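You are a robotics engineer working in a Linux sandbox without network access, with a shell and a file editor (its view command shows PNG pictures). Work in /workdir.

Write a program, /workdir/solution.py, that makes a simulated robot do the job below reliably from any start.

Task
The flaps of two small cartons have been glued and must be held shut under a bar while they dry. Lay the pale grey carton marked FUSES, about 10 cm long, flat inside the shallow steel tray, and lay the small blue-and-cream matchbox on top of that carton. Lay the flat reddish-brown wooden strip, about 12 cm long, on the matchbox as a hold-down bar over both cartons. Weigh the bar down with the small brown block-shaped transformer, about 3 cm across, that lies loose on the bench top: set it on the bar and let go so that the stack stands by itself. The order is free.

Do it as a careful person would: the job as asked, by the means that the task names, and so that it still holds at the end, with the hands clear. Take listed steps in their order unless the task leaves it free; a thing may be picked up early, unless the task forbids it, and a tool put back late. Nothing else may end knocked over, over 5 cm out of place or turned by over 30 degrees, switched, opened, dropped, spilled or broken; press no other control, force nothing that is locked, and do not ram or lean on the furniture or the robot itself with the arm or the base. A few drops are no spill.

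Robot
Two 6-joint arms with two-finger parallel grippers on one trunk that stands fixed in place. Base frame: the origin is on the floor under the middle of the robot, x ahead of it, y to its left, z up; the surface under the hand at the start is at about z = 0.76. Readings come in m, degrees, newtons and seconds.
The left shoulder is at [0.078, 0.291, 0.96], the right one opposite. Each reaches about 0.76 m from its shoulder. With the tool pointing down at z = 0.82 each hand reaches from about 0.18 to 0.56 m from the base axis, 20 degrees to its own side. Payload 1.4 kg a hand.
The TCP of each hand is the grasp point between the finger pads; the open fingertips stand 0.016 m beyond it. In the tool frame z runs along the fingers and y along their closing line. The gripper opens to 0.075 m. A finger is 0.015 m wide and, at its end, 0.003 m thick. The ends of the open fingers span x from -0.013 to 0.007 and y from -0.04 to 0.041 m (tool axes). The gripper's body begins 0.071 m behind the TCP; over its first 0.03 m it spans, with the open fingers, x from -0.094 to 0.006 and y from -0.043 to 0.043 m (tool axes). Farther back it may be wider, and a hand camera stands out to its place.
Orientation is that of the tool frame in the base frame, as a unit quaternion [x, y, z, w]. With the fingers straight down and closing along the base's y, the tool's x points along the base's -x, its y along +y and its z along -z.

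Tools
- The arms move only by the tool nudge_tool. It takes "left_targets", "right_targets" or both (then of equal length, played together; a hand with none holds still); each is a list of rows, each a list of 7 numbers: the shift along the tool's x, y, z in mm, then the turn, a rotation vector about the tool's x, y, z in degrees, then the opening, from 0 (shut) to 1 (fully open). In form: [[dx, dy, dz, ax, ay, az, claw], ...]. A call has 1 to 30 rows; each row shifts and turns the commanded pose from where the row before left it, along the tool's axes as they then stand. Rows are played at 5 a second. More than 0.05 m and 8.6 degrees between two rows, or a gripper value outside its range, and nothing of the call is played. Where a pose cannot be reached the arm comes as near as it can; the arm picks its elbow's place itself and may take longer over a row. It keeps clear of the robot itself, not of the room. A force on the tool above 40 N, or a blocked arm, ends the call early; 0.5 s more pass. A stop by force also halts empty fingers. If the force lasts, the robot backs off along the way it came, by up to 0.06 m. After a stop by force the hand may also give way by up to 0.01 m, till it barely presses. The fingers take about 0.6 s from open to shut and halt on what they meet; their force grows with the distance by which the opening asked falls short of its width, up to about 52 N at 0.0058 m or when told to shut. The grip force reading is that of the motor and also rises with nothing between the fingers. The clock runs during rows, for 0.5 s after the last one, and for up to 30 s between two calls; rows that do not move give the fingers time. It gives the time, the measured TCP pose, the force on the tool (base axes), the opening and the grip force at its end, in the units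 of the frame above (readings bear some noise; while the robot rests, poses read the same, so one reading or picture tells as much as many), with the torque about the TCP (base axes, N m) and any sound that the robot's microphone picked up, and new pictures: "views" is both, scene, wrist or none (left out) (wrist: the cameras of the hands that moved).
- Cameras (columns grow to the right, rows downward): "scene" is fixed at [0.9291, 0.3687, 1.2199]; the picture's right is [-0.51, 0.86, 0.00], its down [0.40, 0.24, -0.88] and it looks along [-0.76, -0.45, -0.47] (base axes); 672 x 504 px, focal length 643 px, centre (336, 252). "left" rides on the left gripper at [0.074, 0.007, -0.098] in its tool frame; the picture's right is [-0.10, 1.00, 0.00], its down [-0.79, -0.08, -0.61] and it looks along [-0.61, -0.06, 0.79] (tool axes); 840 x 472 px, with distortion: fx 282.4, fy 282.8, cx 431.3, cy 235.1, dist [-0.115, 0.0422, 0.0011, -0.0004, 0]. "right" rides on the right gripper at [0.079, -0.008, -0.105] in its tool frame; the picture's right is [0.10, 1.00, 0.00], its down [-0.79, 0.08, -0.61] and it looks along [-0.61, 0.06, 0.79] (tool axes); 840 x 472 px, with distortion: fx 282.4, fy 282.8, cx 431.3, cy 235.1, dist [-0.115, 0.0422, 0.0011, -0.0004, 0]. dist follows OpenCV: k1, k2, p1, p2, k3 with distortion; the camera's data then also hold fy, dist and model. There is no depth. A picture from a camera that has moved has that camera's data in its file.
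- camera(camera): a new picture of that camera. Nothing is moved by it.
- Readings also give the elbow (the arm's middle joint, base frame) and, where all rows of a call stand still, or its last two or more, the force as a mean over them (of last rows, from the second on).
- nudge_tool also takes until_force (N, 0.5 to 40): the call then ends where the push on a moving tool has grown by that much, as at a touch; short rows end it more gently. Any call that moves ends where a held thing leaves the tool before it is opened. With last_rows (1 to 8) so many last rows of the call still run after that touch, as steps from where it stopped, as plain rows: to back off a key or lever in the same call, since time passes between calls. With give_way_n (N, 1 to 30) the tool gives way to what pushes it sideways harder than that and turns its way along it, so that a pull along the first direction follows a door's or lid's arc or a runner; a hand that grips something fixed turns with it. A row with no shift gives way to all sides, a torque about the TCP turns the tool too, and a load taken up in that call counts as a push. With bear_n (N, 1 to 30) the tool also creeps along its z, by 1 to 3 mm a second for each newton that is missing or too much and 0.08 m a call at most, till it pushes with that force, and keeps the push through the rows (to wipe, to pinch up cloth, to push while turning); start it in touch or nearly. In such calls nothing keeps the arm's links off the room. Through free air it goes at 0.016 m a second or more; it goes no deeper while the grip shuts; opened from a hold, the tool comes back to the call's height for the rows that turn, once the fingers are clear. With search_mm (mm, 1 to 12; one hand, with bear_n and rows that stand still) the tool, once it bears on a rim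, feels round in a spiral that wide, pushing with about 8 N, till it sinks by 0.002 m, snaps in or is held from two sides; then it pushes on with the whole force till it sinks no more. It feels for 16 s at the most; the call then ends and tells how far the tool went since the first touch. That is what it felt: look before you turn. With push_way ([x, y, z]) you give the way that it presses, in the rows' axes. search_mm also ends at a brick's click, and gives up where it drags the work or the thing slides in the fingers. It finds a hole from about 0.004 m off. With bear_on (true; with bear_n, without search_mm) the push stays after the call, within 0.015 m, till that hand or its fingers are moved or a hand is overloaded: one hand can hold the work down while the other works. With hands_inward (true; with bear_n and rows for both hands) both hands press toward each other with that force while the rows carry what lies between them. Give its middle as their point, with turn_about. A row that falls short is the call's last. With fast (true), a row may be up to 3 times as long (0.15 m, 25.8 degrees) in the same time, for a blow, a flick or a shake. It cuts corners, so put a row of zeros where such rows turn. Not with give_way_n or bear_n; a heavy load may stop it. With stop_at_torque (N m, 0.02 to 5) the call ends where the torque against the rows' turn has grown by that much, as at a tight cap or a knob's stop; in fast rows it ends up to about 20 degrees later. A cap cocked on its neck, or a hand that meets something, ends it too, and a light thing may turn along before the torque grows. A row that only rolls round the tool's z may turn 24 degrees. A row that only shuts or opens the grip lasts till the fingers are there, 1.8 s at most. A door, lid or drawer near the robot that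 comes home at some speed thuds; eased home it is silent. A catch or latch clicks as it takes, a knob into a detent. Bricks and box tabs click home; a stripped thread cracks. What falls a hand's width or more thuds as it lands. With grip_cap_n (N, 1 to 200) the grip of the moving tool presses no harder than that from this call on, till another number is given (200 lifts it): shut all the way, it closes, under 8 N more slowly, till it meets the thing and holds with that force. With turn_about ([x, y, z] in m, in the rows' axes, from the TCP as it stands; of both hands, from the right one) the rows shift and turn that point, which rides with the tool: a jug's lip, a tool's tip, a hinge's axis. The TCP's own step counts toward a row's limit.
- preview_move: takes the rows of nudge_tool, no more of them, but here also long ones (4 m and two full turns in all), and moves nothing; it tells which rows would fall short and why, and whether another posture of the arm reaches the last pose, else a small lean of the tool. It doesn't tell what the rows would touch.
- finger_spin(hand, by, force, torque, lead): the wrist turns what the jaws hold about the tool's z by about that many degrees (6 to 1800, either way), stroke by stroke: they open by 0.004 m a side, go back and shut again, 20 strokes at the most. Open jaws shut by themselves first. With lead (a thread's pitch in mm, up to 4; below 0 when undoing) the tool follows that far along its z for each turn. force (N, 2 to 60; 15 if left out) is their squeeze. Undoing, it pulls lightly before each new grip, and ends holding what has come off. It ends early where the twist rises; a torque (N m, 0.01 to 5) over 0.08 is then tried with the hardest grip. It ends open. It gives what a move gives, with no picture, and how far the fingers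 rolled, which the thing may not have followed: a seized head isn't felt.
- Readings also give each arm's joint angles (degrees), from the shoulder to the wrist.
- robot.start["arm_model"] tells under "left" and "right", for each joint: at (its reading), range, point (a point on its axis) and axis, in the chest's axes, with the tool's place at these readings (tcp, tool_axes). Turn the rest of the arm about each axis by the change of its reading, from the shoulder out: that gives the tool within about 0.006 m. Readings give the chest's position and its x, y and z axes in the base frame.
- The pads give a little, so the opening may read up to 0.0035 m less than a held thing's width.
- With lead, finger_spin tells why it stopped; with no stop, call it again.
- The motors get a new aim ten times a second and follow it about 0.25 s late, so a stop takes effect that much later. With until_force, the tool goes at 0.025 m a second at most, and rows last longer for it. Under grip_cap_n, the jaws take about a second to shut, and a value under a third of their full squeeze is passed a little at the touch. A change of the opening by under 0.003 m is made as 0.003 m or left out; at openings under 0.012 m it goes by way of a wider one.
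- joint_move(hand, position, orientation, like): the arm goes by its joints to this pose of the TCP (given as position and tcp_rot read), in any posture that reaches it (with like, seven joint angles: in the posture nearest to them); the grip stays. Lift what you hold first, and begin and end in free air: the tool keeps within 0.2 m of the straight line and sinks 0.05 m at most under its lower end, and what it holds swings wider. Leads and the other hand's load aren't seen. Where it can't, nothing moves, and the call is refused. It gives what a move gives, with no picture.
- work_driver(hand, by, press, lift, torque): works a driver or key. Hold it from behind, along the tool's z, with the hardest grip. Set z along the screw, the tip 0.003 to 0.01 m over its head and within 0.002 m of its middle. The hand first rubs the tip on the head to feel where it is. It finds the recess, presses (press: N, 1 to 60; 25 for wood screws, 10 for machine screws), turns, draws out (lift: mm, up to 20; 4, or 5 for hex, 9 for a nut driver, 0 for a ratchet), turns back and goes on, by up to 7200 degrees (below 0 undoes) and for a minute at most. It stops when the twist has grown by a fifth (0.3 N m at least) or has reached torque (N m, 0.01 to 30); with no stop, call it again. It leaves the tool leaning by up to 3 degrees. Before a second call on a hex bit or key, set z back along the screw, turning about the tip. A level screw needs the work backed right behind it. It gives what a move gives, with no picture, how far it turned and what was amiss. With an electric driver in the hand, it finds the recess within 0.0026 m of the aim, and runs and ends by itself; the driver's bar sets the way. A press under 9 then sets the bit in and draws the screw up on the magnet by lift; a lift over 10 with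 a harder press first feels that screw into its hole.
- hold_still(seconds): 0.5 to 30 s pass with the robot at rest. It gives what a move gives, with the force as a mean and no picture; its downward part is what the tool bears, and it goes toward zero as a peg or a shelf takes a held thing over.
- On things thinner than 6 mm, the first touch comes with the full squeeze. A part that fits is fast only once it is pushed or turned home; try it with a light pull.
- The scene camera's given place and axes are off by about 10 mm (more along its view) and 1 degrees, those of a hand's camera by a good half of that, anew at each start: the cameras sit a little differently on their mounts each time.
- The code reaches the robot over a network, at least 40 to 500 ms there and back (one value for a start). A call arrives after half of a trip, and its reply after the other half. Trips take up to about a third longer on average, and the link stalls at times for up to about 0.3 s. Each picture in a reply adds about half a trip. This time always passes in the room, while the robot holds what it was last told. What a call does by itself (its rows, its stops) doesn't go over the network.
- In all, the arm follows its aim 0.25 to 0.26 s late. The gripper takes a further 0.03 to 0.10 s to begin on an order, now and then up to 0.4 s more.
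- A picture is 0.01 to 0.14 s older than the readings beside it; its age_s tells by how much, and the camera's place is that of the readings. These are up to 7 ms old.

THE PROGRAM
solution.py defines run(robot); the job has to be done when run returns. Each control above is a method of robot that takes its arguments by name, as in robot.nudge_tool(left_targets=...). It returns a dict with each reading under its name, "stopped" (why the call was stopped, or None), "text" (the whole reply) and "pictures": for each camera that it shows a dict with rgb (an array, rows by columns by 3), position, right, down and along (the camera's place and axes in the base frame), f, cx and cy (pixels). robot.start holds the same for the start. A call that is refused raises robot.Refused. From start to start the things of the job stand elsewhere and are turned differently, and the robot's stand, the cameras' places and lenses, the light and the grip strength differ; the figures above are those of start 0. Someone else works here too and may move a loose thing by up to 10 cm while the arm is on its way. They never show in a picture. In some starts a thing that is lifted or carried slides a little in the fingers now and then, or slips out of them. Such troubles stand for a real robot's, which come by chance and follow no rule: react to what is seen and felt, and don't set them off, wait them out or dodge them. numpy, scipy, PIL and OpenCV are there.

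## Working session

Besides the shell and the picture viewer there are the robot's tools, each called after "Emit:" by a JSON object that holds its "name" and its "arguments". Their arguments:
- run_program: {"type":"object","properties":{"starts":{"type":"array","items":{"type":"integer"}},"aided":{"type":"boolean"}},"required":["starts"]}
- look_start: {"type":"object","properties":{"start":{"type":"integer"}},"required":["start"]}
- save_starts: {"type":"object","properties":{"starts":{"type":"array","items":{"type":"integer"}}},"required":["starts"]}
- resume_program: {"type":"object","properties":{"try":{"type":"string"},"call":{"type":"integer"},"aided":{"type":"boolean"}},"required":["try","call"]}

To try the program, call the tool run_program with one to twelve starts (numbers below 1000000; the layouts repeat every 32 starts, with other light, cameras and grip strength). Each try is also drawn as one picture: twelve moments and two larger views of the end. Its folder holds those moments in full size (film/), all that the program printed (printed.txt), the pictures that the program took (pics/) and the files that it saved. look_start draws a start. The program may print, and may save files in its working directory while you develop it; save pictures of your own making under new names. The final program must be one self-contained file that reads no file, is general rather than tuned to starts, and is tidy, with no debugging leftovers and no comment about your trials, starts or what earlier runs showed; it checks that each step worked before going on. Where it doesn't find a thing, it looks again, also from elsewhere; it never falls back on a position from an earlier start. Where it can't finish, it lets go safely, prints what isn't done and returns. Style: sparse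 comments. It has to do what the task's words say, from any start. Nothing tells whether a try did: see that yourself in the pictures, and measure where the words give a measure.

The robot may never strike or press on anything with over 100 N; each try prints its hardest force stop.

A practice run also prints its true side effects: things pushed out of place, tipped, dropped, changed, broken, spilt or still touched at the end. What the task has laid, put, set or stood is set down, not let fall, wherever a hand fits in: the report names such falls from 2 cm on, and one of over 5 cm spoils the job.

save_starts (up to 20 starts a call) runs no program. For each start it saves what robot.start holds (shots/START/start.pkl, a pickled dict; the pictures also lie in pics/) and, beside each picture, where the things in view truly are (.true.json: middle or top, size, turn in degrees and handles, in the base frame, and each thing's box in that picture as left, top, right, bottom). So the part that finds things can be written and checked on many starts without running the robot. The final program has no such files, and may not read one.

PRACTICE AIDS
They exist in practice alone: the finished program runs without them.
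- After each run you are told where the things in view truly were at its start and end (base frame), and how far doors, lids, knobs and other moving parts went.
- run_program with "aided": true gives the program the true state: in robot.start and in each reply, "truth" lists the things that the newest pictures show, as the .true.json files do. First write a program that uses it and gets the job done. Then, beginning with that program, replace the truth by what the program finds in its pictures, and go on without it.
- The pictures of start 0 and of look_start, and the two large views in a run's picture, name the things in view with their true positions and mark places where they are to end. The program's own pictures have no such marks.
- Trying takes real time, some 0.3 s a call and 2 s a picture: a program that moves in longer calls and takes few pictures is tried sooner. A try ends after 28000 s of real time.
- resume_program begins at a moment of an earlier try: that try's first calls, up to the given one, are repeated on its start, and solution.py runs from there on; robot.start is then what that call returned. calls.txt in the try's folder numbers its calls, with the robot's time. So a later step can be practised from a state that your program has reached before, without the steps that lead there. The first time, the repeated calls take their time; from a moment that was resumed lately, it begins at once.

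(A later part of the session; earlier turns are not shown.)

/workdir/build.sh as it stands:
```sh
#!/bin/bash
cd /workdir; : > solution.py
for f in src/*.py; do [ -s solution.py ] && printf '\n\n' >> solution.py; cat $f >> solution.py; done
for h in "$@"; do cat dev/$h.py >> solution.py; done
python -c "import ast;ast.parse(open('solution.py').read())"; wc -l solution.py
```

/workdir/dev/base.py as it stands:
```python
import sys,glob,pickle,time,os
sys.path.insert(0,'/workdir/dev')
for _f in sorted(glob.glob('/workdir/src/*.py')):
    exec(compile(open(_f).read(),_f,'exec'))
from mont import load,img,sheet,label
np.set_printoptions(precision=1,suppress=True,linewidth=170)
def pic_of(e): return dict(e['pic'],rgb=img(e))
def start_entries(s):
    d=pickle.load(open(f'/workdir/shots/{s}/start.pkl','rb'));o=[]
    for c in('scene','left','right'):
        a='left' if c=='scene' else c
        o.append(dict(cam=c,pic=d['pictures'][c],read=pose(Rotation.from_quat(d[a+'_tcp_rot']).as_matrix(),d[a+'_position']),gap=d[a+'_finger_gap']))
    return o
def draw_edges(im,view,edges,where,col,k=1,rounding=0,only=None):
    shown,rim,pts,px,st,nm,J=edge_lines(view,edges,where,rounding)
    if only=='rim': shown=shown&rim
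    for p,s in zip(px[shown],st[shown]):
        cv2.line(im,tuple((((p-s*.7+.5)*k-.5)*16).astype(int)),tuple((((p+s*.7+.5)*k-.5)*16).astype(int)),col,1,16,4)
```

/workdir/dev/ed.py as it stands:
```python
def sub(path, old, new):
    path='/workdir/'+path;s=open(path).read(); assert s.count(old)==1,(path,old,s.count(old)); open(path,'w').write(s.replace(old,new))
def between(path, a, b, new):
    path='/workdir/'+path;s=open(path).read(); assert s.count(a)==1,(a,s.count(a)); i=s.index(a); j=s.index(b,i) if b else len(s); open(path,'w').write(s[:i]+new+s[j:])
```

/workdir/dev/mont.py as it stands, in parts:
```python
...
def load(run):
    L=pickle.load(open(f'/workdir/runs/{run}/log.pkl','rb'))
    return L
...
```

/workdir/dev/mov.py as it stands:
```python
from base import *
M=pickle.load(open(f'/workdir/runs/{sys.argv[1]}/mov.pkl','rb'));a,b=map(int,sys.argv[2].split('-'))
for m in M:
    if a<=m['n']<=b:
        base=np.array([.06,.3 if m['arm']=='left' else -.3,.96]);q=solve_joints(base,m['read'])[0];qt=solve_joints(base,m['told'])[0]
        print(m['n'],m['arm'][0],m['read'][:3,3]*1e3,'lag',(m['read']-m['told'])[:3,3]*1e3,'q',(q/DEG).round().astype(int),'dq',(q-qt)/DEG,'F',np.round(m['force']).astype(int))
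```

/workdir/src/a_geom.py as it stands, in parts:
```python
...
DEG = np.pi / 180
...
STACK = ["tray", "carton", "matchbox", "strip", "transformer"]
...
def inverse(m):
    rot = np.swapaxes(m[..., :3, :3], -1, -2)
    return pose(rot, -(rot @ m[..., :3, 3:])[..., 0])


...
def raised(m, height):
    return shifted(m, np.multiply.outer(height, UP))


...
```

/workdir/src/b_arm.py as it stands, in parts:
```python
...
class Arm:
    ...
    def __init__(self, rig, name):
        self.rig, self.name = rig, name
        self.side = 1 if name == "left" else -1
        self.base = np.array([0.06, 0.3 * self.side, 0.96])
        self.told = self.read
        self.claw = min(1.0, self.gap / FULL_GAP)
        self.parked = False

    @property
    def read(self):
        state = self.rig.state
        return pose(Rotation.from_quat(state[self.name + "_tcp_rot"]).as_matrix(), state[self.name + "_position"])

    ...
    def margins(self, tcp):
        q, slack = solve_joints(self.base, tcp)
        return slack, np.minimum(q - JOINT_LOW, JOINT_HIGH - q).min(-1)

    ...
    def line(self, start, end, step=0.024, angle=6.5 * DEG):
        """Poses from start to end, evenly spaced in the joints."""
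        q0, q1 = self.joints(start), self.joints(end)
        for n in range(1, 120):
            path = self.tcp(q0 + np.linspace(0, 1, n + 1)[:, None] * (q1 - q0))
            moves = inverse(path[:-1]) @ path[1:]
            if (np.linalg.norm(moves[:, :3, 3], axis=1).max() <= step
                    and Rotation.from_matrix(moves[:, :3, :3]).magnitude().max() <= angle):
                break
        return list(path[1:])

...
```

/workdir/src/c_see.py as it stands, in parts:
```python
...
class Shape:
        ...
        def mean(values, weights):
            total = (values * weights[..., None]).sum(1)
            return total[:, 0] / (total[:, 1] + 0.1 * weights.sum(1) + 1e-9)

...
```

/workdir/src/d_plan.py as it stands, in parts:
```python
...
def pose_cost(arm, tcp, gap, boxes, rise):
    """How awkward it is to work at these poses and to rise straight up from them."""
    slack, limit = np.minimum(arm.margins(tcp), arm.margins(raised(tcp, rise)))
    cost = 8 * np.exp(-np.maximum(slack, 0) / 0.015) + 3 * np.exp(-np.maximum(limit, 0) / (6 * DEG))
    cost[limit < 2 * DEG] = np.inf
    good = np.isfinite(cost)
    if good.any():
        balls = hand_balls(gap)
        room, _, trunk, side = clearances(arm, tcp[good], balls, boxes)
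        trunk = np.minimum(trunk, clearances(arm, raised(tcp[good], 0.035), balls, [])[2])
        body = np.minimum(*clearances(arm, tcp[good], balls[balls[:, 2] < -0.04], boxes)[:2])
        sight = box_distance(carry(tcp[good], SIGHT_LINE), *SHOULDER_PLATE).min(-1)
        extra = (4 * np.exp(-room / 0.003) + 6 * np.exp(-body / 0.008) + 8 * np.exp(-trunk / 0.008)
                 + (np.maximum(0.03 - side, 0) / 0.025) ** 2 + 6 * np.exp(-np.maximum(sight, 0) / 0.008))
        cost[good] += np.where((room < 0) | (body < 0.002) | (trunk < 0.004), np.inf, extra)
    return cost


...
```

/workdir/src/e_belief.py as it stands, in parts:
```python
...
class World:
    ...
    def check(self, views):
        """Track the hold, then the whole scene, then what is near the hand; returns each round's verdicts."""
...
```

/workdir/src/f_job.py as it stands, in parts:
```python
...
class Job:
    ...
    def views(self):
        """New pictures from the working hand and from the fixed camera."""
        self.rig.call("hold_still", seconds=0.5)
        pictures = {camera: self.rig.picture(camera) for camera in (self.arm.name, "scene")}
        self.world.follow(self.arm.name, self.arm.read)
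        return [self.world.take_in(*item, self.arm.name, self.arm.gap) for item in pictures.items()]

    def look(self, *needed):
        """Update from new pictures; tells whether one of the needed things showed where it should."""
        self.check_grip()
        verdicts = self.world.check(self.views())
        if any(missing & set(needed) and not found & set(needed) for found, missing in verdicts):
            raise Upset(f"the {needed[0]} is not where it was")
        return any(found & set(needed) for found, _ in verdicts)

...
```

View /workdir/out/a.png

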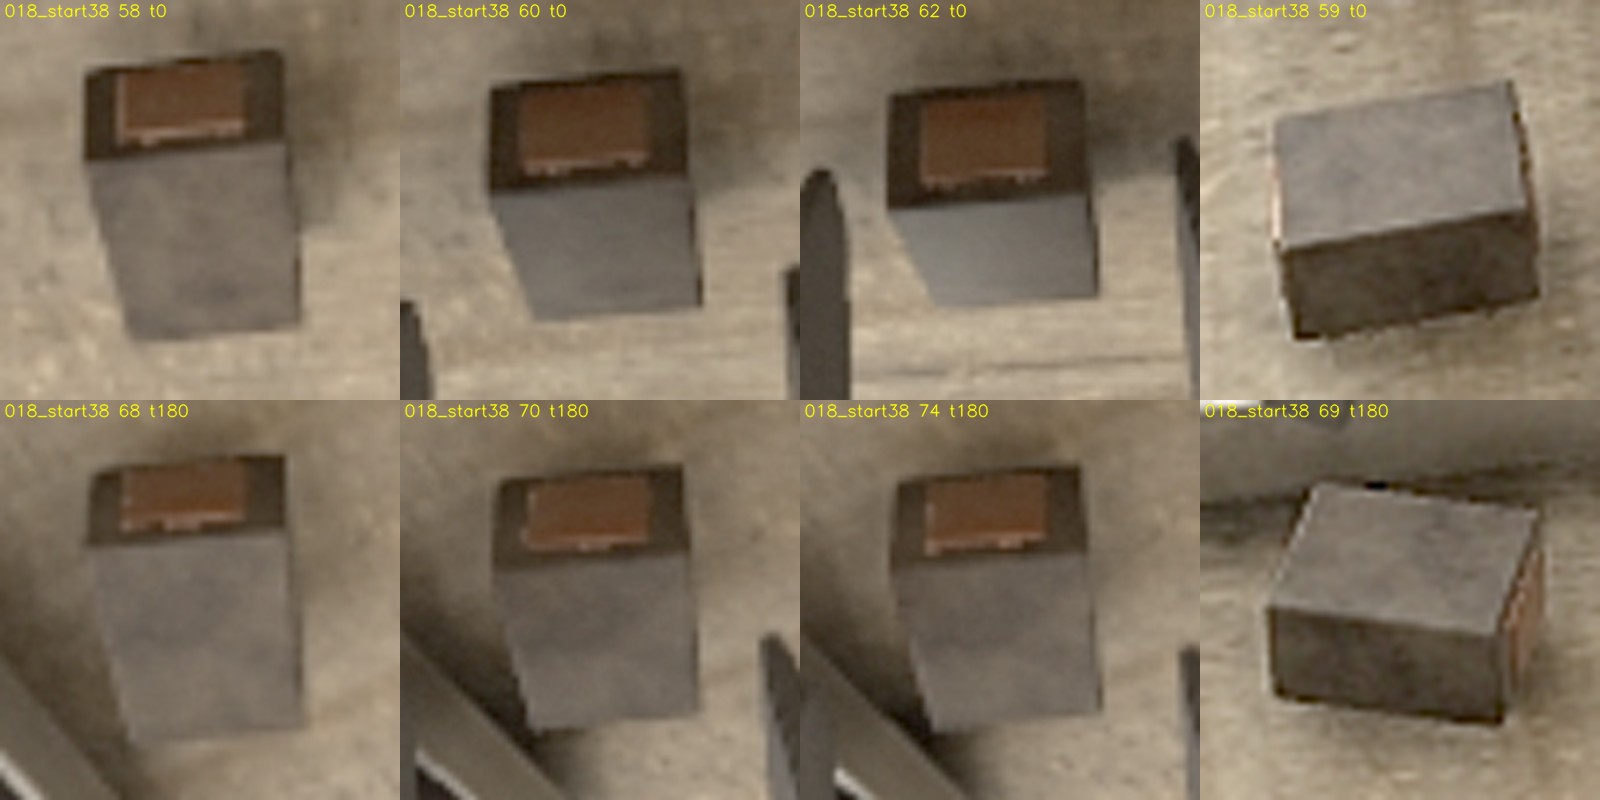

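```bash
cd /workdir/dev && cat > t_slips.py <<'EOF'
from show import *
import re
runs=sorted(os.listdir('../runs'));N=0
for run in runs:
    if not os.path.exists(f'../runs/{run}/o.txt') or not os.path.exists(f'../runs/{run}/mov.pkl') or int(run[:3])<int(sys.argv[1]): continue
    N+=1;txt=open(f'../runs/{run}/o.txt').read()
    if 'left the tool' not in txt: continue
    L=load(run);M=pickle.load(open(f'../runs/{run}/mov.pkl','rb'))
    for m in re.finditer(r'!! \d+s #(\d+) stopped in row (\d+).*left the tool',txt):
        k=int(m[1]);num=lambda e:int(e['tag'].split()[1][1:])
        b=[e for e in L if num(e)<k][-1];a=[e for e in L if num(e)>k][1];n=[x for x in STACK if b['belief']['parent'].get(x) in('left','right')]
        n=n[0] if n else b['tag'].split()[-1]
        mv=[x for x in M if x['n']>k][0]
        print(run,k,'row',m[2],n,b['tag'].split()[2],'from',b['T'][n][0][:3,3]*1e3,'hand then',mv['read'][:3,3]*1e3,'lands',a['T'][n][0][:3,3]*1e3,'tilt',a['T'][n][1])
print(N)
EOF
python t_slips.py 6
```

```text
010_start3 147 row 5 transformer take from [556. 137. 782.] hand then [512.   67.5 839.9] lands [528.  95. 769.] tilt 0
015_start6 60 row 9 carton take from [277. -62. 794.] hand then [433.4   8.3 857.8] lands [400. -17. 789.] tilt 0
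016_start10 134 row 5 strip take from [500. 105. 766.] hand then [504.9  89.8 783.1] lands [493. 100. 766.] tilt 0
016_start18 135 row 5 strip take from [518.  21. 766.] hand then [513.1  14.2 793.1] lands [509.  17. 766.] tilt 0
017_start32 207 row 5 strip take from [389. 126. 781.] hand then [431.   83.5 839.1] lands [402. 115. 766.] tilt 0
017_start32 294 row 5 transformer take from [556. 137. 772.] hand then [540.   87.1 869.5] lands [549. 139. 769.] tilt 0
017_start32 327 row 4 transformer take from [546. 139. 787.] hand then [536.7 123.2 825.3] lands [544. 144. 769.] tilt 0
018_start18 37 row 9 carton put from [ 498. -136.  831.] hand then [ 500.2 -142.8  833.9] lands [ 499. -141.  779.] tilt 0
018_start38 176 row 8 transformer take from [590. 102. 783.] hand then [488.1  65.5 878.8] lands [544. 110. 769.] tilt 180
43
```

```bash
cd /workdir && sed -n '/put carton/,/recover/p' runs/018_start42/o.txt | grep -v '^   \. [0-9]' | head -32 | cut -c1-170; cd dev; python mov.py 018_start42 36-66; python mov.py 018_start42 358-373; grep -A8 "#367" ../runs/018_start42/calls.txt | head -3 | cut -c1-300
```

```text
57s #35 put carton @14
   .  holds [3 0 18] lean -28.4 gap 0.0595
   .  holds [2 0 17] lean -28.6 gap 0.0595
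   .  holds [2 0 17] lean -28.8 gap 0.0595
   .  holds [2 0 18] lean -29.0 gap 0.0595
   .  holds [2 0 18] lean -28.9 gap 0.0595
   .lined [1 0 1] [-3.9 -3.9  0.7] E [ 15.5 -14.  -18.6  -2.9  -3.6   4.7] rel [2 1 36] true [3 1 36]
   .down 100s #62 False [6 2 11]
   .  holds [1 0 19] lean -28.7 gap 0.0595
   UPSET 101s #65 the hand did not come down where it should
101s #65 recover  @26
107s #70 put carton @28
   .  holds [2 0 18] lean -28.2 gap 0.0595
   .  holds [2 0 18] lean -28.4 gap 0.0595
   .  holds [2 0 17] lean -28.5 gap 0.0595
   .  holds [2 0 18] lean -28.6 gap 0.0595
   .lined [-1 -2 0] [-4.9 -4.9  0.6] E [ 12.1 -12.8 -17.4  -3.2  -4.2   4.7] rel [1 0 36] true [0 0 36]
   .down 145s #95 False [2 1 7]
   .  holds [2 0 19] lean -31.1 gap 0.0595
   UPSET 146s #98 the hand did not come down where it should
146s #98 recover  @38
153s #103 put carton @40
   .  holds [3 0 18] lean -30.9 gap 0.0595
   .  holds [2 0 18] lean -31.0 gap 0.0595
   .  holds [2 0 17] lean -31.0 gap 0.0595
   .  holds [3 0 17] lean -31.1 gap 0.0595
   .lined [-2 -2 -2] [-3.4 -3.2  0.7] E [ 11.3 -12.6 -16.2  -3.2  -4.1   4.9] rel [0 -1 34] true [-1 -1 34]
   .down 190s #128 False [1 1 4]
   .  holds [2 0 18] lean -32.9 gap 0.0595
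   low [4 2 3] rel [5 3 12] true [6 5 13]
   .198s #134 survey  @50
   placed True rel [5 3 9] true [5 3 9] twist 1
36 r [551.5 -45.4 841.2] lag [ -6.2  -5.2 -13.2] q [ 32  69  30  65 -24  39] dq [-0.   1.5 -0.3  1.5 -0.3  0.2] F [3 1 0]
41 r [579.8 -39.3 819.6] lag [-2.  -3.2 -3. ] q [ 29  70  32  55 -18  36] dq [-0.1 -0.4  1.3 -0.3 -0.2 -0.5] F [-8 -6 -2]
45 r [581.5 -38.5 809.8] lag [-1.9 -2.  -3. ] q [ 29  72  31  54 -18  37] dq [ 0.  -0.4  1.4 -0.5 -0.3 -0.1] F [-9 -6 -2]
49 r [581.7 -39.9 806. ] lag [-2.8 -1.9 -5.8] q [ 29  73  30  55 -18  36] dq [ 0.1  0.5  0.1  0.4 -0.3 -0.2] F [10  6 -2]
53 r [586.9 -37.6 814. ] lag [-2.6 -1.7 -5.9] q [ 29  73  28  55 -18  36] dq [ 0.   1.7 -2.3  1.9 -0.2 -0.1] F [7 4 0]
57 r [586.3 -38.4 813.7] lag [-2.2 -1.7  1.8] q [ 29  70  35  51 -18  36] dq [ 0.  -0.8  1.1  0.1 -0.1 -0.1] F [-13  -7   0]
58 r [587.  -38.2 810.5] lag [-0.9 -1.   6.6] q [ 29  69  37  49 -18  36] dq [ 0.  -0.9  0.2  0.6 -0.3 -0. ] F [-6 -4  0]
59 r [586.  -38.4 802.2] lag [-0.9 -0.7  6.3] q [ 29  69  39  47 -18  36] dq [ 0.  -0.6 -0.3  1.  -0.2  0. ] F [-2 -1  1]
60 r [586.1 -38.3 797.4] lag [-0.3 -0.1  9.5] q [ 29  69  41  45 -18  36] dq [ 0.1 -1.1  0.1  0.7 -0.3 -0. ] F [-4 -2  2]
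61 r [588.9 -37.3 796.4] lag [ 3.   1.4 16.5] q [ 29  69  41  44 -18  36] dq [ 0.1 -1.4 -0.6  0.9 -0.3  0.1] F [-2 -1  3]
62 r [591.5 -36.9 794.7] lag [ 7.6  2.8 22.8] q [ 29  68  44  41 -19  36] dq [ 0.1 -1.7 -1.1  0.6 -0.7  0.1] F [-1  0  5]
66 r [584.7 -40.7 804.4] lag [ -6.9  -3.9 -20.2] q [ 29  69  40  47 -19  36] dq [ 0.1  1.8  0.3  0.5 -0.2 -0.1] F [ 3  2 -3]
360 r [594.2 -29.8 818.5] lag [-2.  -2.2 -1.5] q [ 32  71  34  48 -29  35] dq [-0.1 -0.2  0.5  0.3  0.1 -0.1] F [-12 -10   0]
361 r [596.5 -28.2 822.1] lag [ 0.3 -0.6  2.1] q [ 32  71  33  48 -29  35] dq [-0.1 -0.1 -0.3  0.4  0.  -0.1] F [2 1 0]
362 r [593.8 -30.7 881.5] lag [0.8 0.  0.6] q [ 32  65  31  53 -29  35] dq [-0.  -0.5  0.9 -0.8 -0.1  0.3] F [1 1 0]
363 r [488.6 -79.2 923.9] lag [ 0.4  0.8 -0.9] q [29 59 29 83 -4 -3] dq [ 0.1  1.  -1.6  0.8 -0.2  0.1] F [9 6 2]
368 r [416.7 -46.5 889.9] lag [ 4.   2.2 -0.1] q [ 37  19 107  20  -4   4] dq [-0.1  0.6 -0.6 -0.5 -0.  -0. ] F [ 0  0 -3]
373 r [421.8 -44.4 830.1] lag [-1.2  0.4  3.9] q [ 36  29 105  17  -4   3] dq [ 0.3 -0.8  0.5 -0.1 -0.6  0.4] F [-2  0  2]
```

View /workdir/runs/018_start42/film.png

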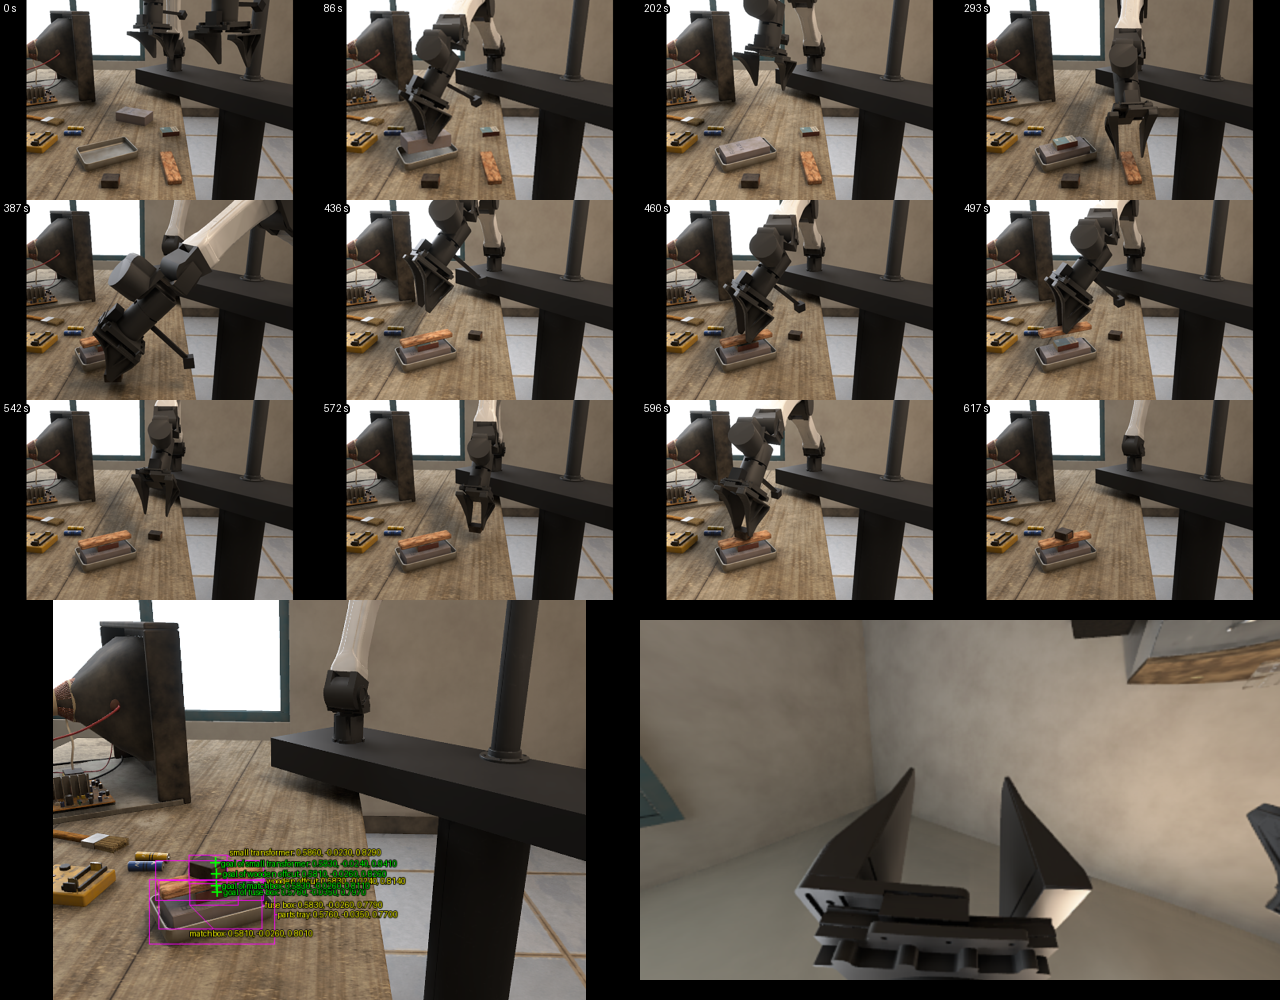

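```bash
cd /workdir && grep -E "^ *(36[3-9]|370)\b" runs/018_start42/calls.txt | cut -c1-420; grep -h "lined" runs/01[678]_*/o.txt | sed 's/.*lined //' | python -c "
import sys,re,numpy as np
R=[]
for l in sys.stdin:
    v=[float(x) for x in re.findall(r'-?\d+\.?\d*',l.split('rel')[0])];R.append(v)
R=np.array(R);np.set_printoptions(precision=1,suppress=True,linewidth=170)
print(len(R));print(np.percentile(np.abs(R),[50,90,97,100],axis=0))
print('tilt>2:',(np.hypot(R[:,3],R[:,4])>2).sum())"; grep "lined" runs/01[678]_*/o.txt | awk '{l=$0; gsub(/[\[\]]/," ",l); n=split(l,a," "); if (a[6]^2+a[7]^2>5) print substr($0,6,150)}' | head -20
```

```text
363 525.4 s nudge_tool
364 526.5 s hold_still
365 526.7 s camera
366 526.9 s camera
367 531.8 s nudge_tool
368 534.0 s nudge_tool
369 534.9 s joint_move
370 536.0 s hold_still
232
[[ 1.   1.   2.   0.2  0.2  0.2  3.   3.2  2.2  1.   1.3  1.6]
 [ 2.   2.   4.   0.5  0.7  0.4  8.   7.7  9.1  2.7  3.6  4. ]
 [ 2.   2.   5.   1.1  1.8  0.6 12.4 10.1 14.   3.8  4.4  5.4]
 [ 2.   2.   6.   4.9  4.9  0.9 18.1 14.  18.6  5.2  5.9  6.7]]
tilt>2: 9
016_start10/o.txt:   .lined [1 1 2] [-2.  -1.8  0.7] E [ 12.3  -3.1 -17.6  -3.8  -3.9   4. ] rel [1 1 37] true [1 1 37]
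017_start33/o.txt:   .lined [-1 1 -1] [ 0.2 -2.3 -0.1] E [-0.9 -1.3  0.   0.1  0.5 -0.6] rel [-2 1 31] true [-2 2 32]
018_start42/o.txt:   .lined [1 0 1] [-3.9 -3.9  0.7] E [ 15.5 -14.  -18.6  -2.9  -3.6   4.7] rel [2 1 36] true [3 1 36]
018_start42/o.txt:   .lined [-1 -2 0] [-4.9 -4.9  0.6] E [ 12.1 -12.8 -17.4  -3.2  -4.2   4.7] rel [1 0 36] true [0 0 36]
018_start42/o.txt:   .lined [-2 -2 -2] [-3.4 -3.2  0.7] E [ 11.3 -12.6 -16.2  -3.2  -4.1   4.9] rel [0 -1 34] true [-1 -1 34]
018_start42/o.txt:   .lined [-1 -1 5] [-1.9 -1.8  0.5] E [  2.7  -3.9 -14.1  -3.3  -3.4   4.3] rel [0 0 29] true [-1 0 29]
018_start43/o.txt:   .lined [-2 1 -4] [-0.4  2.4 -0. ] E [-0.1 -2.  -6.  -1.1 -2.4  0.2] rel [-2 2 21] true [-1 2 21]
```

```bash
cd /workdir && for s in 018_start42 016_start10 017_start33 018_start43; do echo $s; grep "lined\|plan" runs/$s/o.txt | sed 's/.*lined.*E/E/; s/rel.*/ put/; s/ w 0.*//; s/^ *//' | tr -s ' ' | tr '\n' ';' | cut -c1-900; echo; done
```

```text
018_start42
plan right lean -30;plan right lean -30;E [ -1.2 -13.6 -1.5 -4.6 0.9 5.8];E [ 15.5 -14. -18.6 -2.9 -3.6 4.7] put;E [ 12.1 -12.8 -17.4 -3.2 -4.2 4.7] put;E [ 11.3 -12.6 -16.2 -3.2 -4.1 4.9] put;plan right lean -40;E [ 6.8 -0.1 -11.7 -3.8 -1.1 6.7];E [ 2.9 -6.6 -13.6 -3.1 -3.6 5.3] put;plan right lean -40;E [ -3.3 6.6 -14. 1.7 -5.4 1.9];E [ 3.4 -6.6 -11.8 -2.7 -3.8 4.7] put;plan left lean -45;E [2.6 1. 6.8 1.1 4.2 2.3];E [ 4.2 6.7 3.8 -0.7 3.6 0.6] put;plan right lean -40;E [ 3.2 -3.8 -13.9 -3.1 -3.9 4.4];E [ 2.7 -3.9 -14.1 -3.3 -3.4 4.3] put;E [ 1.9 -2.6 -13.6 -3.3 -3.4 4.1] put;plan right lean -40;plan right lean -35;E [ -6.2 3.9 -12.3 -0.7 -5.9 1.9];E [ -0.1 3.2 -12.5 -0.9 -5.5 2.1] put;

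016_start10
plan right lean -35;plan right lean -35;E [ 4.8 -1.3 -5.8 -5.2 0.9 4.9];E [ 12.3 -3.1 -17.6 -3.8 -3.9 4. ] put;plan right lean -40;E [ 7.3 4.5 -12.3 -4.8 -1.1 5.9];E [ 2.3 -0.6 -14.5 -3.7 -3.7 4.5] put;plan right lean -40;E [ -6.3 9.4 -12.4 0.9 -5.4 1. ];plan right lean -40;E [ -7.7 9.8 -11.7 1.3 -5.3 1.1];E [ 1.6 -1.3 -14.2 -3.6 -3.6 4.5] put;plan left lean -45;UPSET 292s #201 things have moved since the step was planned;plan left lean -45;E [ 2. 5.1 5.9 -1.2 2.9 -0.7];E [ 0.1 3.2 7.6 -2.6 1.5 1.2] put;

017_start33
plan right lean -40;plan right lean 25;E [-4.4 -0.8 -1.1 0.9 -0.3 -0.2];E [ 0.7 -1.3 0.3 -0.4 -0.2 -0.7] put;plan right lean 30;E [-0.4 0.6 0. 0.1 -0.5 -0.9];E [-0.9 -1.3 0. 0.1 0.5 -0.6] put;plan left lean -40;E [ 2.9 0.4 0.3 0.3 0.9 -2.1];E [ 3.1 -1.4 -1.5 1.2 0.1 -1.2] put;plan left lean -45;E [ 1.8 0.5 -4.1 0.9 -0.3 -1.2];E [ 1.8 -1.7 -1.7 1.2 0.1 -1.1] put;

018_start43
plan right lean -30;plan right lean -30;E [ 5. 6.4 7.2 0.2 4. -1. ];E [ 9.8 -1.4 9. 0.4 4.8 -0.9] put;plan left lean -30;E [ 2.3 -5.9 -6.2 -1.7 -0.2 0.2];E [ 3.3 0.5 -7.4 -0.2 -2.1 -0.4] put;plan left lean 30;E [-5.3 1.4 -6.2 2. 0.2 0.7];E [-3.3 -2.3 -3.5 -1.3 -0.5 -1.1] put;plan left lean -35;E [-0.1 0.4 -7.7 -0.9 -1.7 0.1];E [-0.1 -2. -6. -1.1 -2.4 0.2] put;
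```

```bash
cd /workdir/dev && PYTHONPATH=. python - <<'EOF'
from ed import *
sub('src/b_arm.py','''        for n in range(1, 120):
''','''        for n in range(1 + int(np.abs(q1 - q0).max() / angle), 120):
''')
sub('src/b_arm.py','''        self.parked = False

    @property
    def read''','''        self.error, self.parked = np.eye(4), False

    @property
    def read''')
sub('src/d_plan.py','''    slack, limit = np.minimum(arm.margins(tcp), arm.margins(raised(tcp, rise)))
    cost = 8 * np.exp(-np.maximum(slack, 0) / 0.015) + 3 * np.exp(-np.maximum(limit, 0) / (6 * DEG))
    cost[limit < 2 * DEG] = np.inf
''','''    readings = np.stack([tcp, tcp @ inverse(arm.error)])
    slack, limit = np.minimum(arm.margins(readings), arm.margins(raised(readings, rise)))
    cost = np.mean(8 * np.exp(-np.maximum(slack, 0) / 0.015) + 3 * np.exp(-np.maximum(limit, 0) / (6 * DEG)), 0)
    cost[limit[0] < 2 * DEG] = np.inf
''')
sub('src/f_job.py','''        verdicts = self.world.check(self.views())
''','''        verdicts = self.world.check(self.views())
        self.arm.error = self.world.belief.mean[self.arm.name]
''')
EOF
cd .. && ./build.sh hook
```

```text
1712 solution.py
```

Emit:
{"name": "run_program", "arguments": {"starts": [42,46,47,48,49,50,51,64,65,66,67,68], "aided": true}}

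```text
start 42: the program ran to its end; ended at 371 s after 247 calls; force stops 0; side effects: none; picture: runs/019_start42/film.png
truly, at the start (base frame, m): fuse box middle [0.38, -0.17, 0.775], turned -158.0 degrees; parts tray middle [0.571, -0.037, 0.77], turned -14.0 degrees; matchbox middle [0.371, -0.023, 0.767], turned -120.0 degrees; wooden offcut middle [0.5, 0.105, 0.766], turned -126.0 degrees; small transformer middle [0.629, 0.064, 0.769], turned 45.0 degrees; AA battery middle [0.556, -0.221, 0.767], turned 130.0 degrees; AA battery middle [0.577, -0.2, 0.767], turned 138.0 degrees; dusting brush middle [0.606, -0.371, 0.766], turned 115.0 degrees; sprung battery contact middle [0.684, -0.178, 0.785], slid to -0.0 (shut 0.0, open 0.004); black test button middle [0.671, -0.244, 0.78], slid to -0.0 (shut 0.0, open 0.001); battery checker middle [0.679, -0.212, 0.775], turned -143.0 degrees
truly, at the end (base frame, m): fuse box middle [0.574, -0.034, 0.779], turned -104.0 degrees; parts tray middle [0.572, -0.037, 0.77], turned -14.0 degrees; matchbox middle [0.572, -0.036, 0.801], turned -119.0 degrees; wooden offcut middle [0.569, -0.037, 0.814], turned 166.0 degrees; small transformer middle [0.57, -0.037, 0.829], turned 76.0 degrees
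truly, parts that move: sprung battery contact slides from 0 (shut) to 4 (open) mm: -0 at the start, -0 to -0 on the way, -0 at the end; black test button slides from 0 (shut) to 1 (open) mm: -0 at the start, -0 to -0 on the way, -0 at the end; tester switch turns from -10 (shut) to 10 (open) degrees: -10 at the start, -10 to -10 on the way, -10 at the end
Trying again: the hand did not come down where it should
Done: the carton, matchbox, strip and transformer stand stacked in the tray.

start 46: the program ran to its end; ended at 343 s after 220 calls; force stops 0; side effects: none; picture: runs/019_start46/film.png
truly, at the start (base frame, m): fuse box middle [0.365, -0.18, 0.775], turned -15.0 degrees; parts tray middle [0.533, 0.003, 0.77], turned -90.0 degrees; matchbox middle [0.229, -0.033, 0.767], turned 17.0 degrees; wooden offcut middle [0.356, 0.043, 0.766], turned 40.0 degrees; small transformer middle [0.559, 0.134, 0.769], turned 45.0 degrees; AA battery middle [0.486, -0.15, 0.767], turned 130.0 degrees; AA battery middle [0.507, -0.129, 0.767], turned 138.0 degrees; dusting brush middle [0.535, -0.3, 0.766], turned 115.0 degrees; black test button middle [0.601, -0.173, 0.78], slid to -0.0 (shut 0.0, open 0.001); sprung battery contact middle [0.614, -0.107, 0.785], slid to -0.0 (shut 0.0, open 0.004); battery checker middle [0.608, -0.141, 0.775], turned -143.0 degrees; anode lead middle [0.458, -0.486, 0.897]; solder reel middle [0.679, -0.296, 0.773], turned 5.0 degrees
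truly, at the end (base frame, m): fuse box middle [0.532, 0.004, 0.779], turned -179.0 degrees; parts tray middle [0.531, 0.003, 0.77], turned -90.0 degrees; matchbox middle [0.53, 0.003, 0.801], turned 1.0 degrees; wooden offcut middle [0.529, 0.006, 0.814], turned -89.0 degrees; small transformer middle [0.527, 0.008, 0.829], turned 60.0 degrees
truly, parts that move: black test button slides from 0 (shut) to 1 (open) mm: -0 at the start, -0 to -0 on the way, -0 at the end; sprung battery contact slides from 0 (shut) to 4 (open) mm: -0 at the start, -0 to -0 on the way, -0 at the end; tester switch turns from -10 (shut) to 10 (open) degrees: -10 at the start, -10 to -10 on the way, -10 at the end
Done: the carton, matchbox, strip and transformer stand stacked in the tray.

start 47: the program ran to its end; ended at 289 s after 198 calls; force stops 0; side effects: none; picture: runs/019_start47/film.png
truly, at the start (base frame, m): fuse box middle [0.37, -0.114, 0.775], turned 174.0 degrees; parts tray middle [0.508, 0.042, 0.77], turned 146.0 degrees; matchbox middle [0.349, 0.011, 0.767], turned -34.0 degrees; wooden offcut middle [0.395, 0.131, 0.766], turned 93.0 degrees; small transformer middle [0.559, 0.134, 0.769], turned 45.0 degrees; AA battery middle [0.486, -0.15, 0.767], turned 130.0 degrees; AA battery middle [0.507, -0.129, 0.767], turned 138.0 degrees; dusting brush middle [0.535, -0.3, 0.766], turned 115.0 degrees; sprung battery contact middle [0.614, -0.107, 0.785], slid to -0.0 (shut 0.0, open 0.004); black test button middle [0.601, -0.173, 0.78], slid to -0.0 (shut 0.0, open 0.001); battery checker middle [0.608, -0.142, 0.775], turned -143.0 degrees
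truly, at the end (base frame, m): fuse box middle [0.511, 0.042, 0.779], turned -123.0 degrees; parts tray middle [0.508, 0.042, 0.77], turned 146.0 degrees; matchbox middle [0.51, 0.043, 0.801], turned 57.0 degrees; wooden offcut middle [0.51, 0.043, 0.814], turned 147.0 degrees; small transformer middle [0.509, 0.045, 0.829], turned 57.0 degrees
truly, parts that move: sprung battery contact slides from 0 (shut) to 4 (open) mm: -0 at the start, -0 to -0 on the way, -0 at the end; black test button slides from 0 (shut) to 1 (open) mm: -0 at the start, -0 to -0 on the way, -0 at the end; tester switch turns from -10 (shut) to 10 (open) degrees: -10 at the start, -10 to -10 on the way, -10 at the end
Done: the carton, matchbox, strip and transformer stand stacked in the tray.

start 48: the program ran to its end; ended at 321 s after 211 calls; force stops 0; side effects: none; picture: runs/019_start48/film.png
truly, at the start (base frame, m): fuse box middle [0.324, -0.208, 0.775], turned -11.0 degrees; parts tray middle [0.529, -0.088, 0.77], turned -18.0 degrees; matchbox middle [0.298, 0.02, 0.767], turned 142.0 degrees; wooden offcut middle [0.397, 0.068, 0.766], turned 58.0 degrees; small transformer middle [0.559, 0.064, 0.769], turned 45.0 degrees; AA battery middle [0.486, -0.221, 0.767], turned 130.0 degrees; AA battery middle [0.507, -0.2, 0.767], turned 138.0 degrees; dusting brush middle [0.535, -0.371, 0.766], turned 115.0 degrees; sprung battery contact middle [0.614, -0.178, 0.785], slid to -0.0 (shut 0.0, open 0.004); black test button middle [0.601, -0.244, 0.78], slid to -0.0 (shut 0.0, open 0.001); battery checker middle [0.608, -0.212, 0.775], turned -143.0 degrees; anode lead middle [0.458, -0.557, 0.897]
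truly, at the end (base frame, m): fuse box middle [0.533, -0.08, 0.779], turned 73.0 degrees; parts tray middle [0.529, -0.086, 0.77], turned -17.0 degrees; matchbox middle [0.53, -0.08, 0.801], turned 72.0 degrees; wooden offcut middle [0.529, -0.079, 0.814], turned -18.0 degrees; small transformer middle [0.528, -0.078, 0.829], turned 71.0 degrees
truly, parts that move: sprung battery contact slides from 0 (shut) to 4 (open) mm: -0 at the start, -0 to -0 on the way, -0 at the end; black test button slides from 0 (shut) to 1 (open) mm: -0 at the start, -0 to -0 on the way, -0 at the end; tester switch turns from -10 (shut) to 10 (open) degrees: -10 at the start, -10 to -10 on the way, -10 at the end; mains switch turns from -10 (shut) to 10 (open) degrees: 10 at the start, 10 to 10 on the way, 10 at the end
Done: the carton, matchbox, strip and transformer stand stacked in the tray.

start 49: the program ran to its end; ended at 339 s after 208 calls; force stops 0; side effects: none; picture: runs/019_start49/film.png
truly, at the start (base frame, m): fuse box middle [0.226, -0.155, 0.775], turned -66.0 degrees; parts tray middle [0.42, -0.026, 0.77], turned -128.0 degrees; matchbox middle [0.267, -0.038, 0.767], turned 74.0 degrees; wooden offcut middle [0.385, 0.119, 0.766], turned -168.0 degrees; small transformer middle [0.559, 0.134, 0.769], turned 45.0 degrees; AA battery middle [0.486, -0.15, 0.767], turned 130.0 degrees; AA battery middle [0.507, -0.129, 0.767], turned 138.0 degrees; dusting brush middle [0.535, -0.3, 0.766], turned 115.0 degrees; black test button middle [0.601, -0.173, 0.78], slid to -0.0 (shut 0.0, open 0.001); battery checker middle [0.608, -0.142, 0.775], turned -143.0 degrees; sprung battery contact middle [0.614, -0.107, 0.785], slid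 to -0.0 (shut 0.0, open 0.004); anode lead middle [0.458, -0.486, 0.897]; solder reel middle [0.679, -0.296, 0.773], turned 5.0 degrees; yoke harness middle [0.446, -0.541, 0.867]; opened television middle [0.423, -0.576, 0.926], turned 78.0 degrees; TV main board middle [0.501, -0.493, 0.807], turned 78.0 degrees
truly, at the end (base frame, m): fuse box middle [0.416, -0.022, 0.779], turned -38.0 degrees; parts tray middle [0.418, -0.024, 0.77], turned -128.0 degrees; matchbox middle [0.416, -0.022, 0.801], turned 142.0 degrees; wooden offcut middle [0.418, -0.022, 0.814], turned -129.0 degrees; small transformer middle [0.419, -0.022, 0.829], turned -113.0 degrees
truly, parts that move: black test button slides from 0 (shut) to 1 (open) mm: -0 at the start, -0 to -0 on the way, -0 at the end; sprung battery contact slides from 0 (shut) to 4 (open) mm: -0 at the start, -0 to -0 on the way, -0 at the end; tester switch turns from -10 (shut) to 10 (open) degrees: -10 at the start, -10 to -10 on the way, -10 at the end
Done: the carton, matchbox, strip and transformer stand stacked in the tray.

start 50: the program ran to its end; ended at 359 s after 206 calls; force stops 0; side effects: none; picture: runs/019_start50/film.png
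truly, at the start (base frame, m): fuse box middle [0.293, -0.268, 0.775], turned 166.0 degrees; parts tray middle [0.498, -0.137, 0.77], turned 50.0 degrees; matchbox middle [0.344, -0.071, 0.767], turned 19.0 degrees; wooden offcut middle [0.518, 0.021, 0.766], turned -128.0 degrees; small transformer middle [0.629, 0.064, 0.769], turned 45.0 degrees; AA battery middle [0.556, -0.221, 0.767], turned 130.0 degrees; AA battery middle [0.577, -0.2, 0.767], turned 138.0 degrees; dusting brush middle [0.606, -0.371, 0.766], turned 115.0 degrees; anode lead middle [0.528, -0.557, 0.897]; opened television middle [0.493, -0.647, 0.926], turned 78.0 degrees; battery checker middle [0.679, -0.212, 0.775], turned -143.0 degrees
truly, at the end (base frame, m): fuse box middle [0.498, -0.135, 0.779], turned -40.0 degrees; parts tray middle [0.497, -0.136, 0.77], turned 50.0 degrees; matchbox middle [0.497, -0.136, 0.801], turned -40.0 degrees; wooden offcut middle [0.497, -0.136, 0.814], turned -130.0 degrees; small transformer middle [0.497, -0.135, 0.829], turned 51.0 degrees
truly, parts that move: black test button slides from 0 (shut) to 1 (open) mm: -0 at the start, -0 to -0 on the way, -0 at the end; sprung battery contact slides from 0 (shut) to 4 (open) mm: -0 at the start, -0 to -0 on the way, -0 at the end; tester switch turns from -10 (shut) to 10 (open) degrees: -10 at the start, -10 to -10 on the way, -10 at the end
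Done: the carton, matchbox, strip and transformer stand stacked in the tray.

start 51: the program ran to its end; ended at 425 s after 217 calls; force stops 0; side effects: none; picture: runs/019_start51/film.png
truly, at the start (base frame, m): fuse box middle [0.467, -0.193, 0.775], turned -94.0 degrees; parts tray middle [0.583, -0.028, 0.77], turned 60.0 degrees; matchbox middle [0.419, -0.083, 0.767], turned 166.0 degrees; wooden offcut middle [0.535, 0.118, 0.766], turned 10.0 degrees; small transformer middle [0.665, 0.099, 0.769], turned 45.0 degrees; AA battery middle [0.592, -0.186, 0.767], turned 130.0 degrees; AA battery middle [0.613, -0.164, 0.767], turned 138.0 degrees; dusting brush middle [0.641, -0.335, 0.766], turned 115.0 degrees; battery checker middle [0.714, -0.177, 0.775], turned -143.0 degrees; opened television middle [0.529, -0.611, 0.926], turned 78.0 degrees; TV main board middle [0.608, -0.528, 0.807], turned 78.0 degrees; solder reel middle [0.785, -0.331, 0.773], turned 5.0 degrees
truly, at the end (base frame, m): fuse box middle [0.585, -0.025, 0.779], turned -29.0 degrees; parts tray middle [0.583, -0.028, 0.77], turned 60.0 degrees; matchbox middle [0.583, -0.026, 0.801], turned 151.0 degrees; wooden offcut middle [0.58, -0.03, 0.814], turned 60.0 degrees; small transformer middle [0.58, -0.029, 0.829], turned 61.0 degrees
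truly, parts that move: sprung battery contact slides from 0 (shut) to 4 (open) mm: -0 at the start, -0 to -0 on the way, -0 at the end; black test button slides from 0 (shut) to 1 (open) mm: -0 at the start, -0 to -0 on the way, -0 at the end; tester switch turns from -10 (shut) to 10 (open) degrees: -10 at the start, -10 to -10 on the way, -10 at the end
Done: the carton, matchbox, strip and transformer stand stacked in the tray.

start 64: the program ran to its end; ended at 362 s after 224 calls; force stops 0; side effects: none; picture: runs/019_start64/film.png
truly, at the start (base frame, m): fuse box middle [0.325, -0.151, 0.775], turned 130.0 degrees; parts tray middle [0.483, 0.008, 0.77], turned -135.0 degrees; matchbox middle [0.221, -0.064, 0.767], turned 42.0 degrees; wooden offcut middle [0.446, 0.15, 0.766], turned -88.0 degrees; small transformer middle [0.559, 0.134, 0.769], turned 45.0 degrees; AA battery middle [0.486, -0.15, 0.767], turned 130.0 degrees; AA battery middle [0.507, -0.129, 0.767], turned 138.0 degrees; dusting brush middle [0.535, -0.3, 0.766], turned 115.0 degrees; black test button middle [0.601, -0.173, 0.78], slid to -0.0 (shut 0.0, open 0.001); sprung battery contact middle [0.614, -0.107, 0.785], slid to -0.0 (shut 0.0, open 0.004); battery checker middle [0.608, -0.142, 0.775], turned -143.0 degrees
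truly, at the end (base frame, m): fuse box middle [0.483, 0.008, 0.779], turned 134.0 degrees; parts tray middle [0.483, 0.008, 0.77], turned -135.0 degrees; matchbox middle [0.483, 0.008, 0.801], turned 150.0 degrees; wooden offcut middle [0.483, 0.008, 0.814], turned 44.0 degrees; small transformer middle [0.483, 0.01, 0.829], turned 45.0 degrees
truly, parts that move: black test button slides from 0 (shut) to 1 (open) mm: -0 at the start, -0 to -0 on the way, -0 at the end; sprung battery contact slides from 0 (shut) to 4 (open) mm: -0 at the start, -0 to -0 on the way, -0 at the end; tester switch turns from -10 (shut) to 10 (open) degrees: -10 at the start, -10 to -10 on the way, -10 at the end
Done: the carton, matchbox, strip and transformer stand stacked in the tray.

start 65: the program ran to its end; ended at 345 s after 204 calls; force stops 0; side effects: none; picture: runs/019_start65/film.png
truly, at the start (base frame, m): fuse box middle [0.417, -0.192, 0.775], turned 145.0 degrees; parts tray middle [0.572, -0.053, 0.77], turned -29.0 degrees; matchbox middle [0.313, -0.069, 0.767], turned -166.0 degrees; wooden offcut middle [0.397, -0.005, 0.766], turned 47.0 degrees; small transformer middle [0.629, 0.064, 0.769], turned 45.0 degrees; opened television middle [0.493, -0.647, 0.926], turned 78.0 degrees; anode lead middle [0.528, -0.557, 0.897]; yoke harness middle [0.517, -0.612, 0.867]; TV main board middle [0.572, -0.564, 0.807], turned 78.0 degrees; neck board harness middle [0.595, -0.655, 0.874]
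truly, at the end (base frame, m): fuse box middle [0.573, -0.052, 0.779], turned 61.0 degrees; parts tray middle [0.572, -0.053, 0.77], turned -29.0 degrees; matchbox middle [0.572, -0.05, 0.801], turned -120.0 degrees; wooden offcut middle [0.571, -0.049, 0.814], turned -30.0 degrees; small transformer middle [0.571, -0.047, 0.829], turned 60.0 degrees
truly, parts that move: sprung battery contact slides from 0 (shut) to 4 (open) mm: -0 at the start, -0 to -0 on the way, -0 at the end; black test button slides from 0 (shut) to 1 (open) mm: -0 at the start, -0 to -0 on the way, -0 at the end; tester switch turns from -10 (shut) to 10 (open) degrees: -10 at the start, -10 to -10 on the way, -10 at the end
Done: the carton, matchbox, strip and transformer stand stacked in the tray.

start 66: the program ran to its end; ended at 367 s after 233 calls; force stops 0; side effects: none; picture: runs/019_start66/film.png
truly, at the start (base frame, m): fuse box middle [0.287, -0.076, 0.775], turned 49.0 degrees; parts tray middle [0.425, 0.064, 0.77], turned 26.0 degrees; matchbox middle [0.361, -0.036, 0.767], turned -147.0 degrees; wooden offcut middle [0.534, 0.187, 0.766], turned -42.0 degrees; small transformer middle [0.594, 0.099, 0.769], turned 45.0 degrees; AA battery middle [0.521, -0.186, 0.767], turned 130.0 degrees; AA battery middle [0.542, -0.164, 0.767], turned 138.0 degrees; dusting brush middle [0.57, -0.335, 0.766], turned 115.0 degrees; battery checker middle [0.643, -0.177, 0.775], turned -143.0 degrees
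truly, at the end (base frame, m): fuse box middle [0.442, 0.045, 0.789], turned 116.0 degrees; parts tray middle [0.425, 0.064, 0.77], turned 26.0 degrees; matchbox middle [0.361, -0.036, 0.767], turned -147.0 degrees; wooden offcut middle [0.534, 0.187, 0.766], turned -42.0 degrees; small transformer middle [0.594, 0.099, 0.769], turned 45.0 degrees
truly, parts that move: sprung battery contact slides from 0 (shut) to 4 (open) mm: -0 at the start, -0 to -0 on the way, -0 at the end; black test button slides from 0 (shut) to 1 (open) mm: -0 at the start, -0 to -0 on the way, -0 at the end; tester switch turns from -10 (shut) to 10 (open) degrees: -10 at the start, -10 to -10 on the way, -10 at the end
Trying again: the tray is not where it was
Trying again: the tray is not where it was
Trying again: the tray is not where it was
Trying again: the tray is not where it was
Trying again: the tray is not where it was
Trying again: the tray is not where it was
Trying again: the tray is not where it was
Trying again: the tray is not where it was
Trying again: the tray is not where it was
Trying again: the tray is not where it was
Trying again: the tray is not where it was
Not done: too many attempts failed. Not stacked: carton, matchbox, strip, transformer.

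start 67: the program ran to its end; ended at 311 s after 212 calls; force stops 0; side effects: none; picture: runs/019_start67/film.png
truly, at the start (base frame, m): fuse box middle [0.275, -0.211, 0.775], turned -102.0 degrees; parts tray middle [0.444, -0.017, 0.77], turned 99.0 degrees; matchbox middle [0.317, 0.031, 0.767], turned -143.0 degrees; wooden offcut middle [0.451, 0.164, 0.766], turned -44.0 degrees; small transformer middle [0.559, 0.134, 0.769], turned 45.0 degrees; AA battery middle [0.486, -0.15, 0.767], turned 130.0 degrees; AA battery middle [0.507, -0.129, 0.767], turned 138.0 degrees; dusting brush middle [0.535, -0.3, 0.766], turned 115.0 degrees; sprung battery contact middle [0.614, -0.107, 0.785], slid to -0.0 (shut 0.0, open 0.004); black test button middle [0.601, -0.173, 0.78], slid to -0.0 (shut 0.0, open 0.001); battery checker middle [0.608, -0.142, 0.775], turned -143.0 degrees
truly, at the end (base frame, m): fuse box middle [0.446, -0.016, 0.779], turned -170.0 degrees; parts tray middle [0.444, -0.017, 0.77], turned 99.0 degrees; matchbox middle [0.445, -0.017, 0.801], turned -170.0 degrees; wooden offcut middle [0.446, -0.017, 0.814], turned -81.0 degrees; small transformer middle [0.445, -0.016, 0.829], turned 9.0 degrees
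truly, parts that move: sprung battery contact slides from 0 (shut) to 4 (open) mm: -0 at the start, -0 to -0 on the way, -0 at the end; black test button slides from 0 (shut) to 1 (open) mm: -0 at the start, -0 to -0 on the way, -0 at the end; tester switch turns from -10 (shut) to 10 (open) degrees: -10 at the start, -10 to -10 on the way, -10 at the end
Done: the carton, matchbox, strip and transformer stand stacked in the tray.

start 68: the program ran to its end; ended at 368 s after 253 calls; force stops 0; side effects: none; picture: runs/019_start68/film.png
truly, at the start (base frame, m): fuse box middle [0.283, -0.149, 0.775], turned 157.0 degrees; parts tray middle [0.522, -0.017, 0.77], turned 16.0 degrees; matchbox middle [0.249, -0.042, 0.767], turned 55.0 degrees; wooden offcut middle [0.399, 0.056, 0.766], turned -109.0 degrees; small transformer middle [0.594, 0.099, 0.769], turned 45.0 degrees; AA battery middle [0.521, -0.186, 0.767], turned 130.0 degrees; AA battery middle [0.542, -0.164, 0.767], turned 138.0 degrees; dusting brush middle [0.57, -0.335, 0.766], turned 115.0 degrees; black test button middle [0.636, -0.209, 0.78], slid to -0.0 (shut 0.0, open 0.001); battery checker middle [0.643, -0.177, 0.775], turned -143.0 degrees; anode lead middle [0.493, -0.522, 0.897]; opened television middle [0.458, -0.611, 0.926], turned 78.0 degrees; yoke harness middle [0.482, -0.577, 0.867]; solder reel middle [0.714, -0.331, 0.773], turned 5.0 degrees; TV main board middle [0.537, -0.528, 0.807], turned 78.0 degrees; ribbon connector middle [0.658, -0.487, 0.769], turned 122.0 degrees
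truly, at the end (base frame, m): fuse box middle [0.52, -0.016, 0.779], turned 108.0 degrees; parts tray middle [0.522, -0.017, 0.77], turned 16.0 degrees; matchbox middle [0.52, -0.014, 0.801], turned -72.0 degrees; wooden offcut middle [0.521, -0.014, 0.814], turned -162.0 degrees; small transformer middle [0.521, -0.014, 0.829], turned 78.0 degrees
truly, parts that move: black test button slides from 0 (shut) to 1 (open) mm: -0 at the start, -0 to -0 on the way, -0 at the end; sprung battery contact slides from 0 (shut) to 4 (open) mm: -0 at the start, -0 to -0 on the way, -0 at the end; tester switch turns from -10 (shut) to 10 (open) degrees: -10 at the start, -10 to -10 on the way, -10 at the end
Trying again: the right arm stopped: stopped in row 6 (right hand): the held thing left the tool; the commanded pose is now the measured one
Done: the carton, matchbox, strip and transformer stand stacked in the tray.
```

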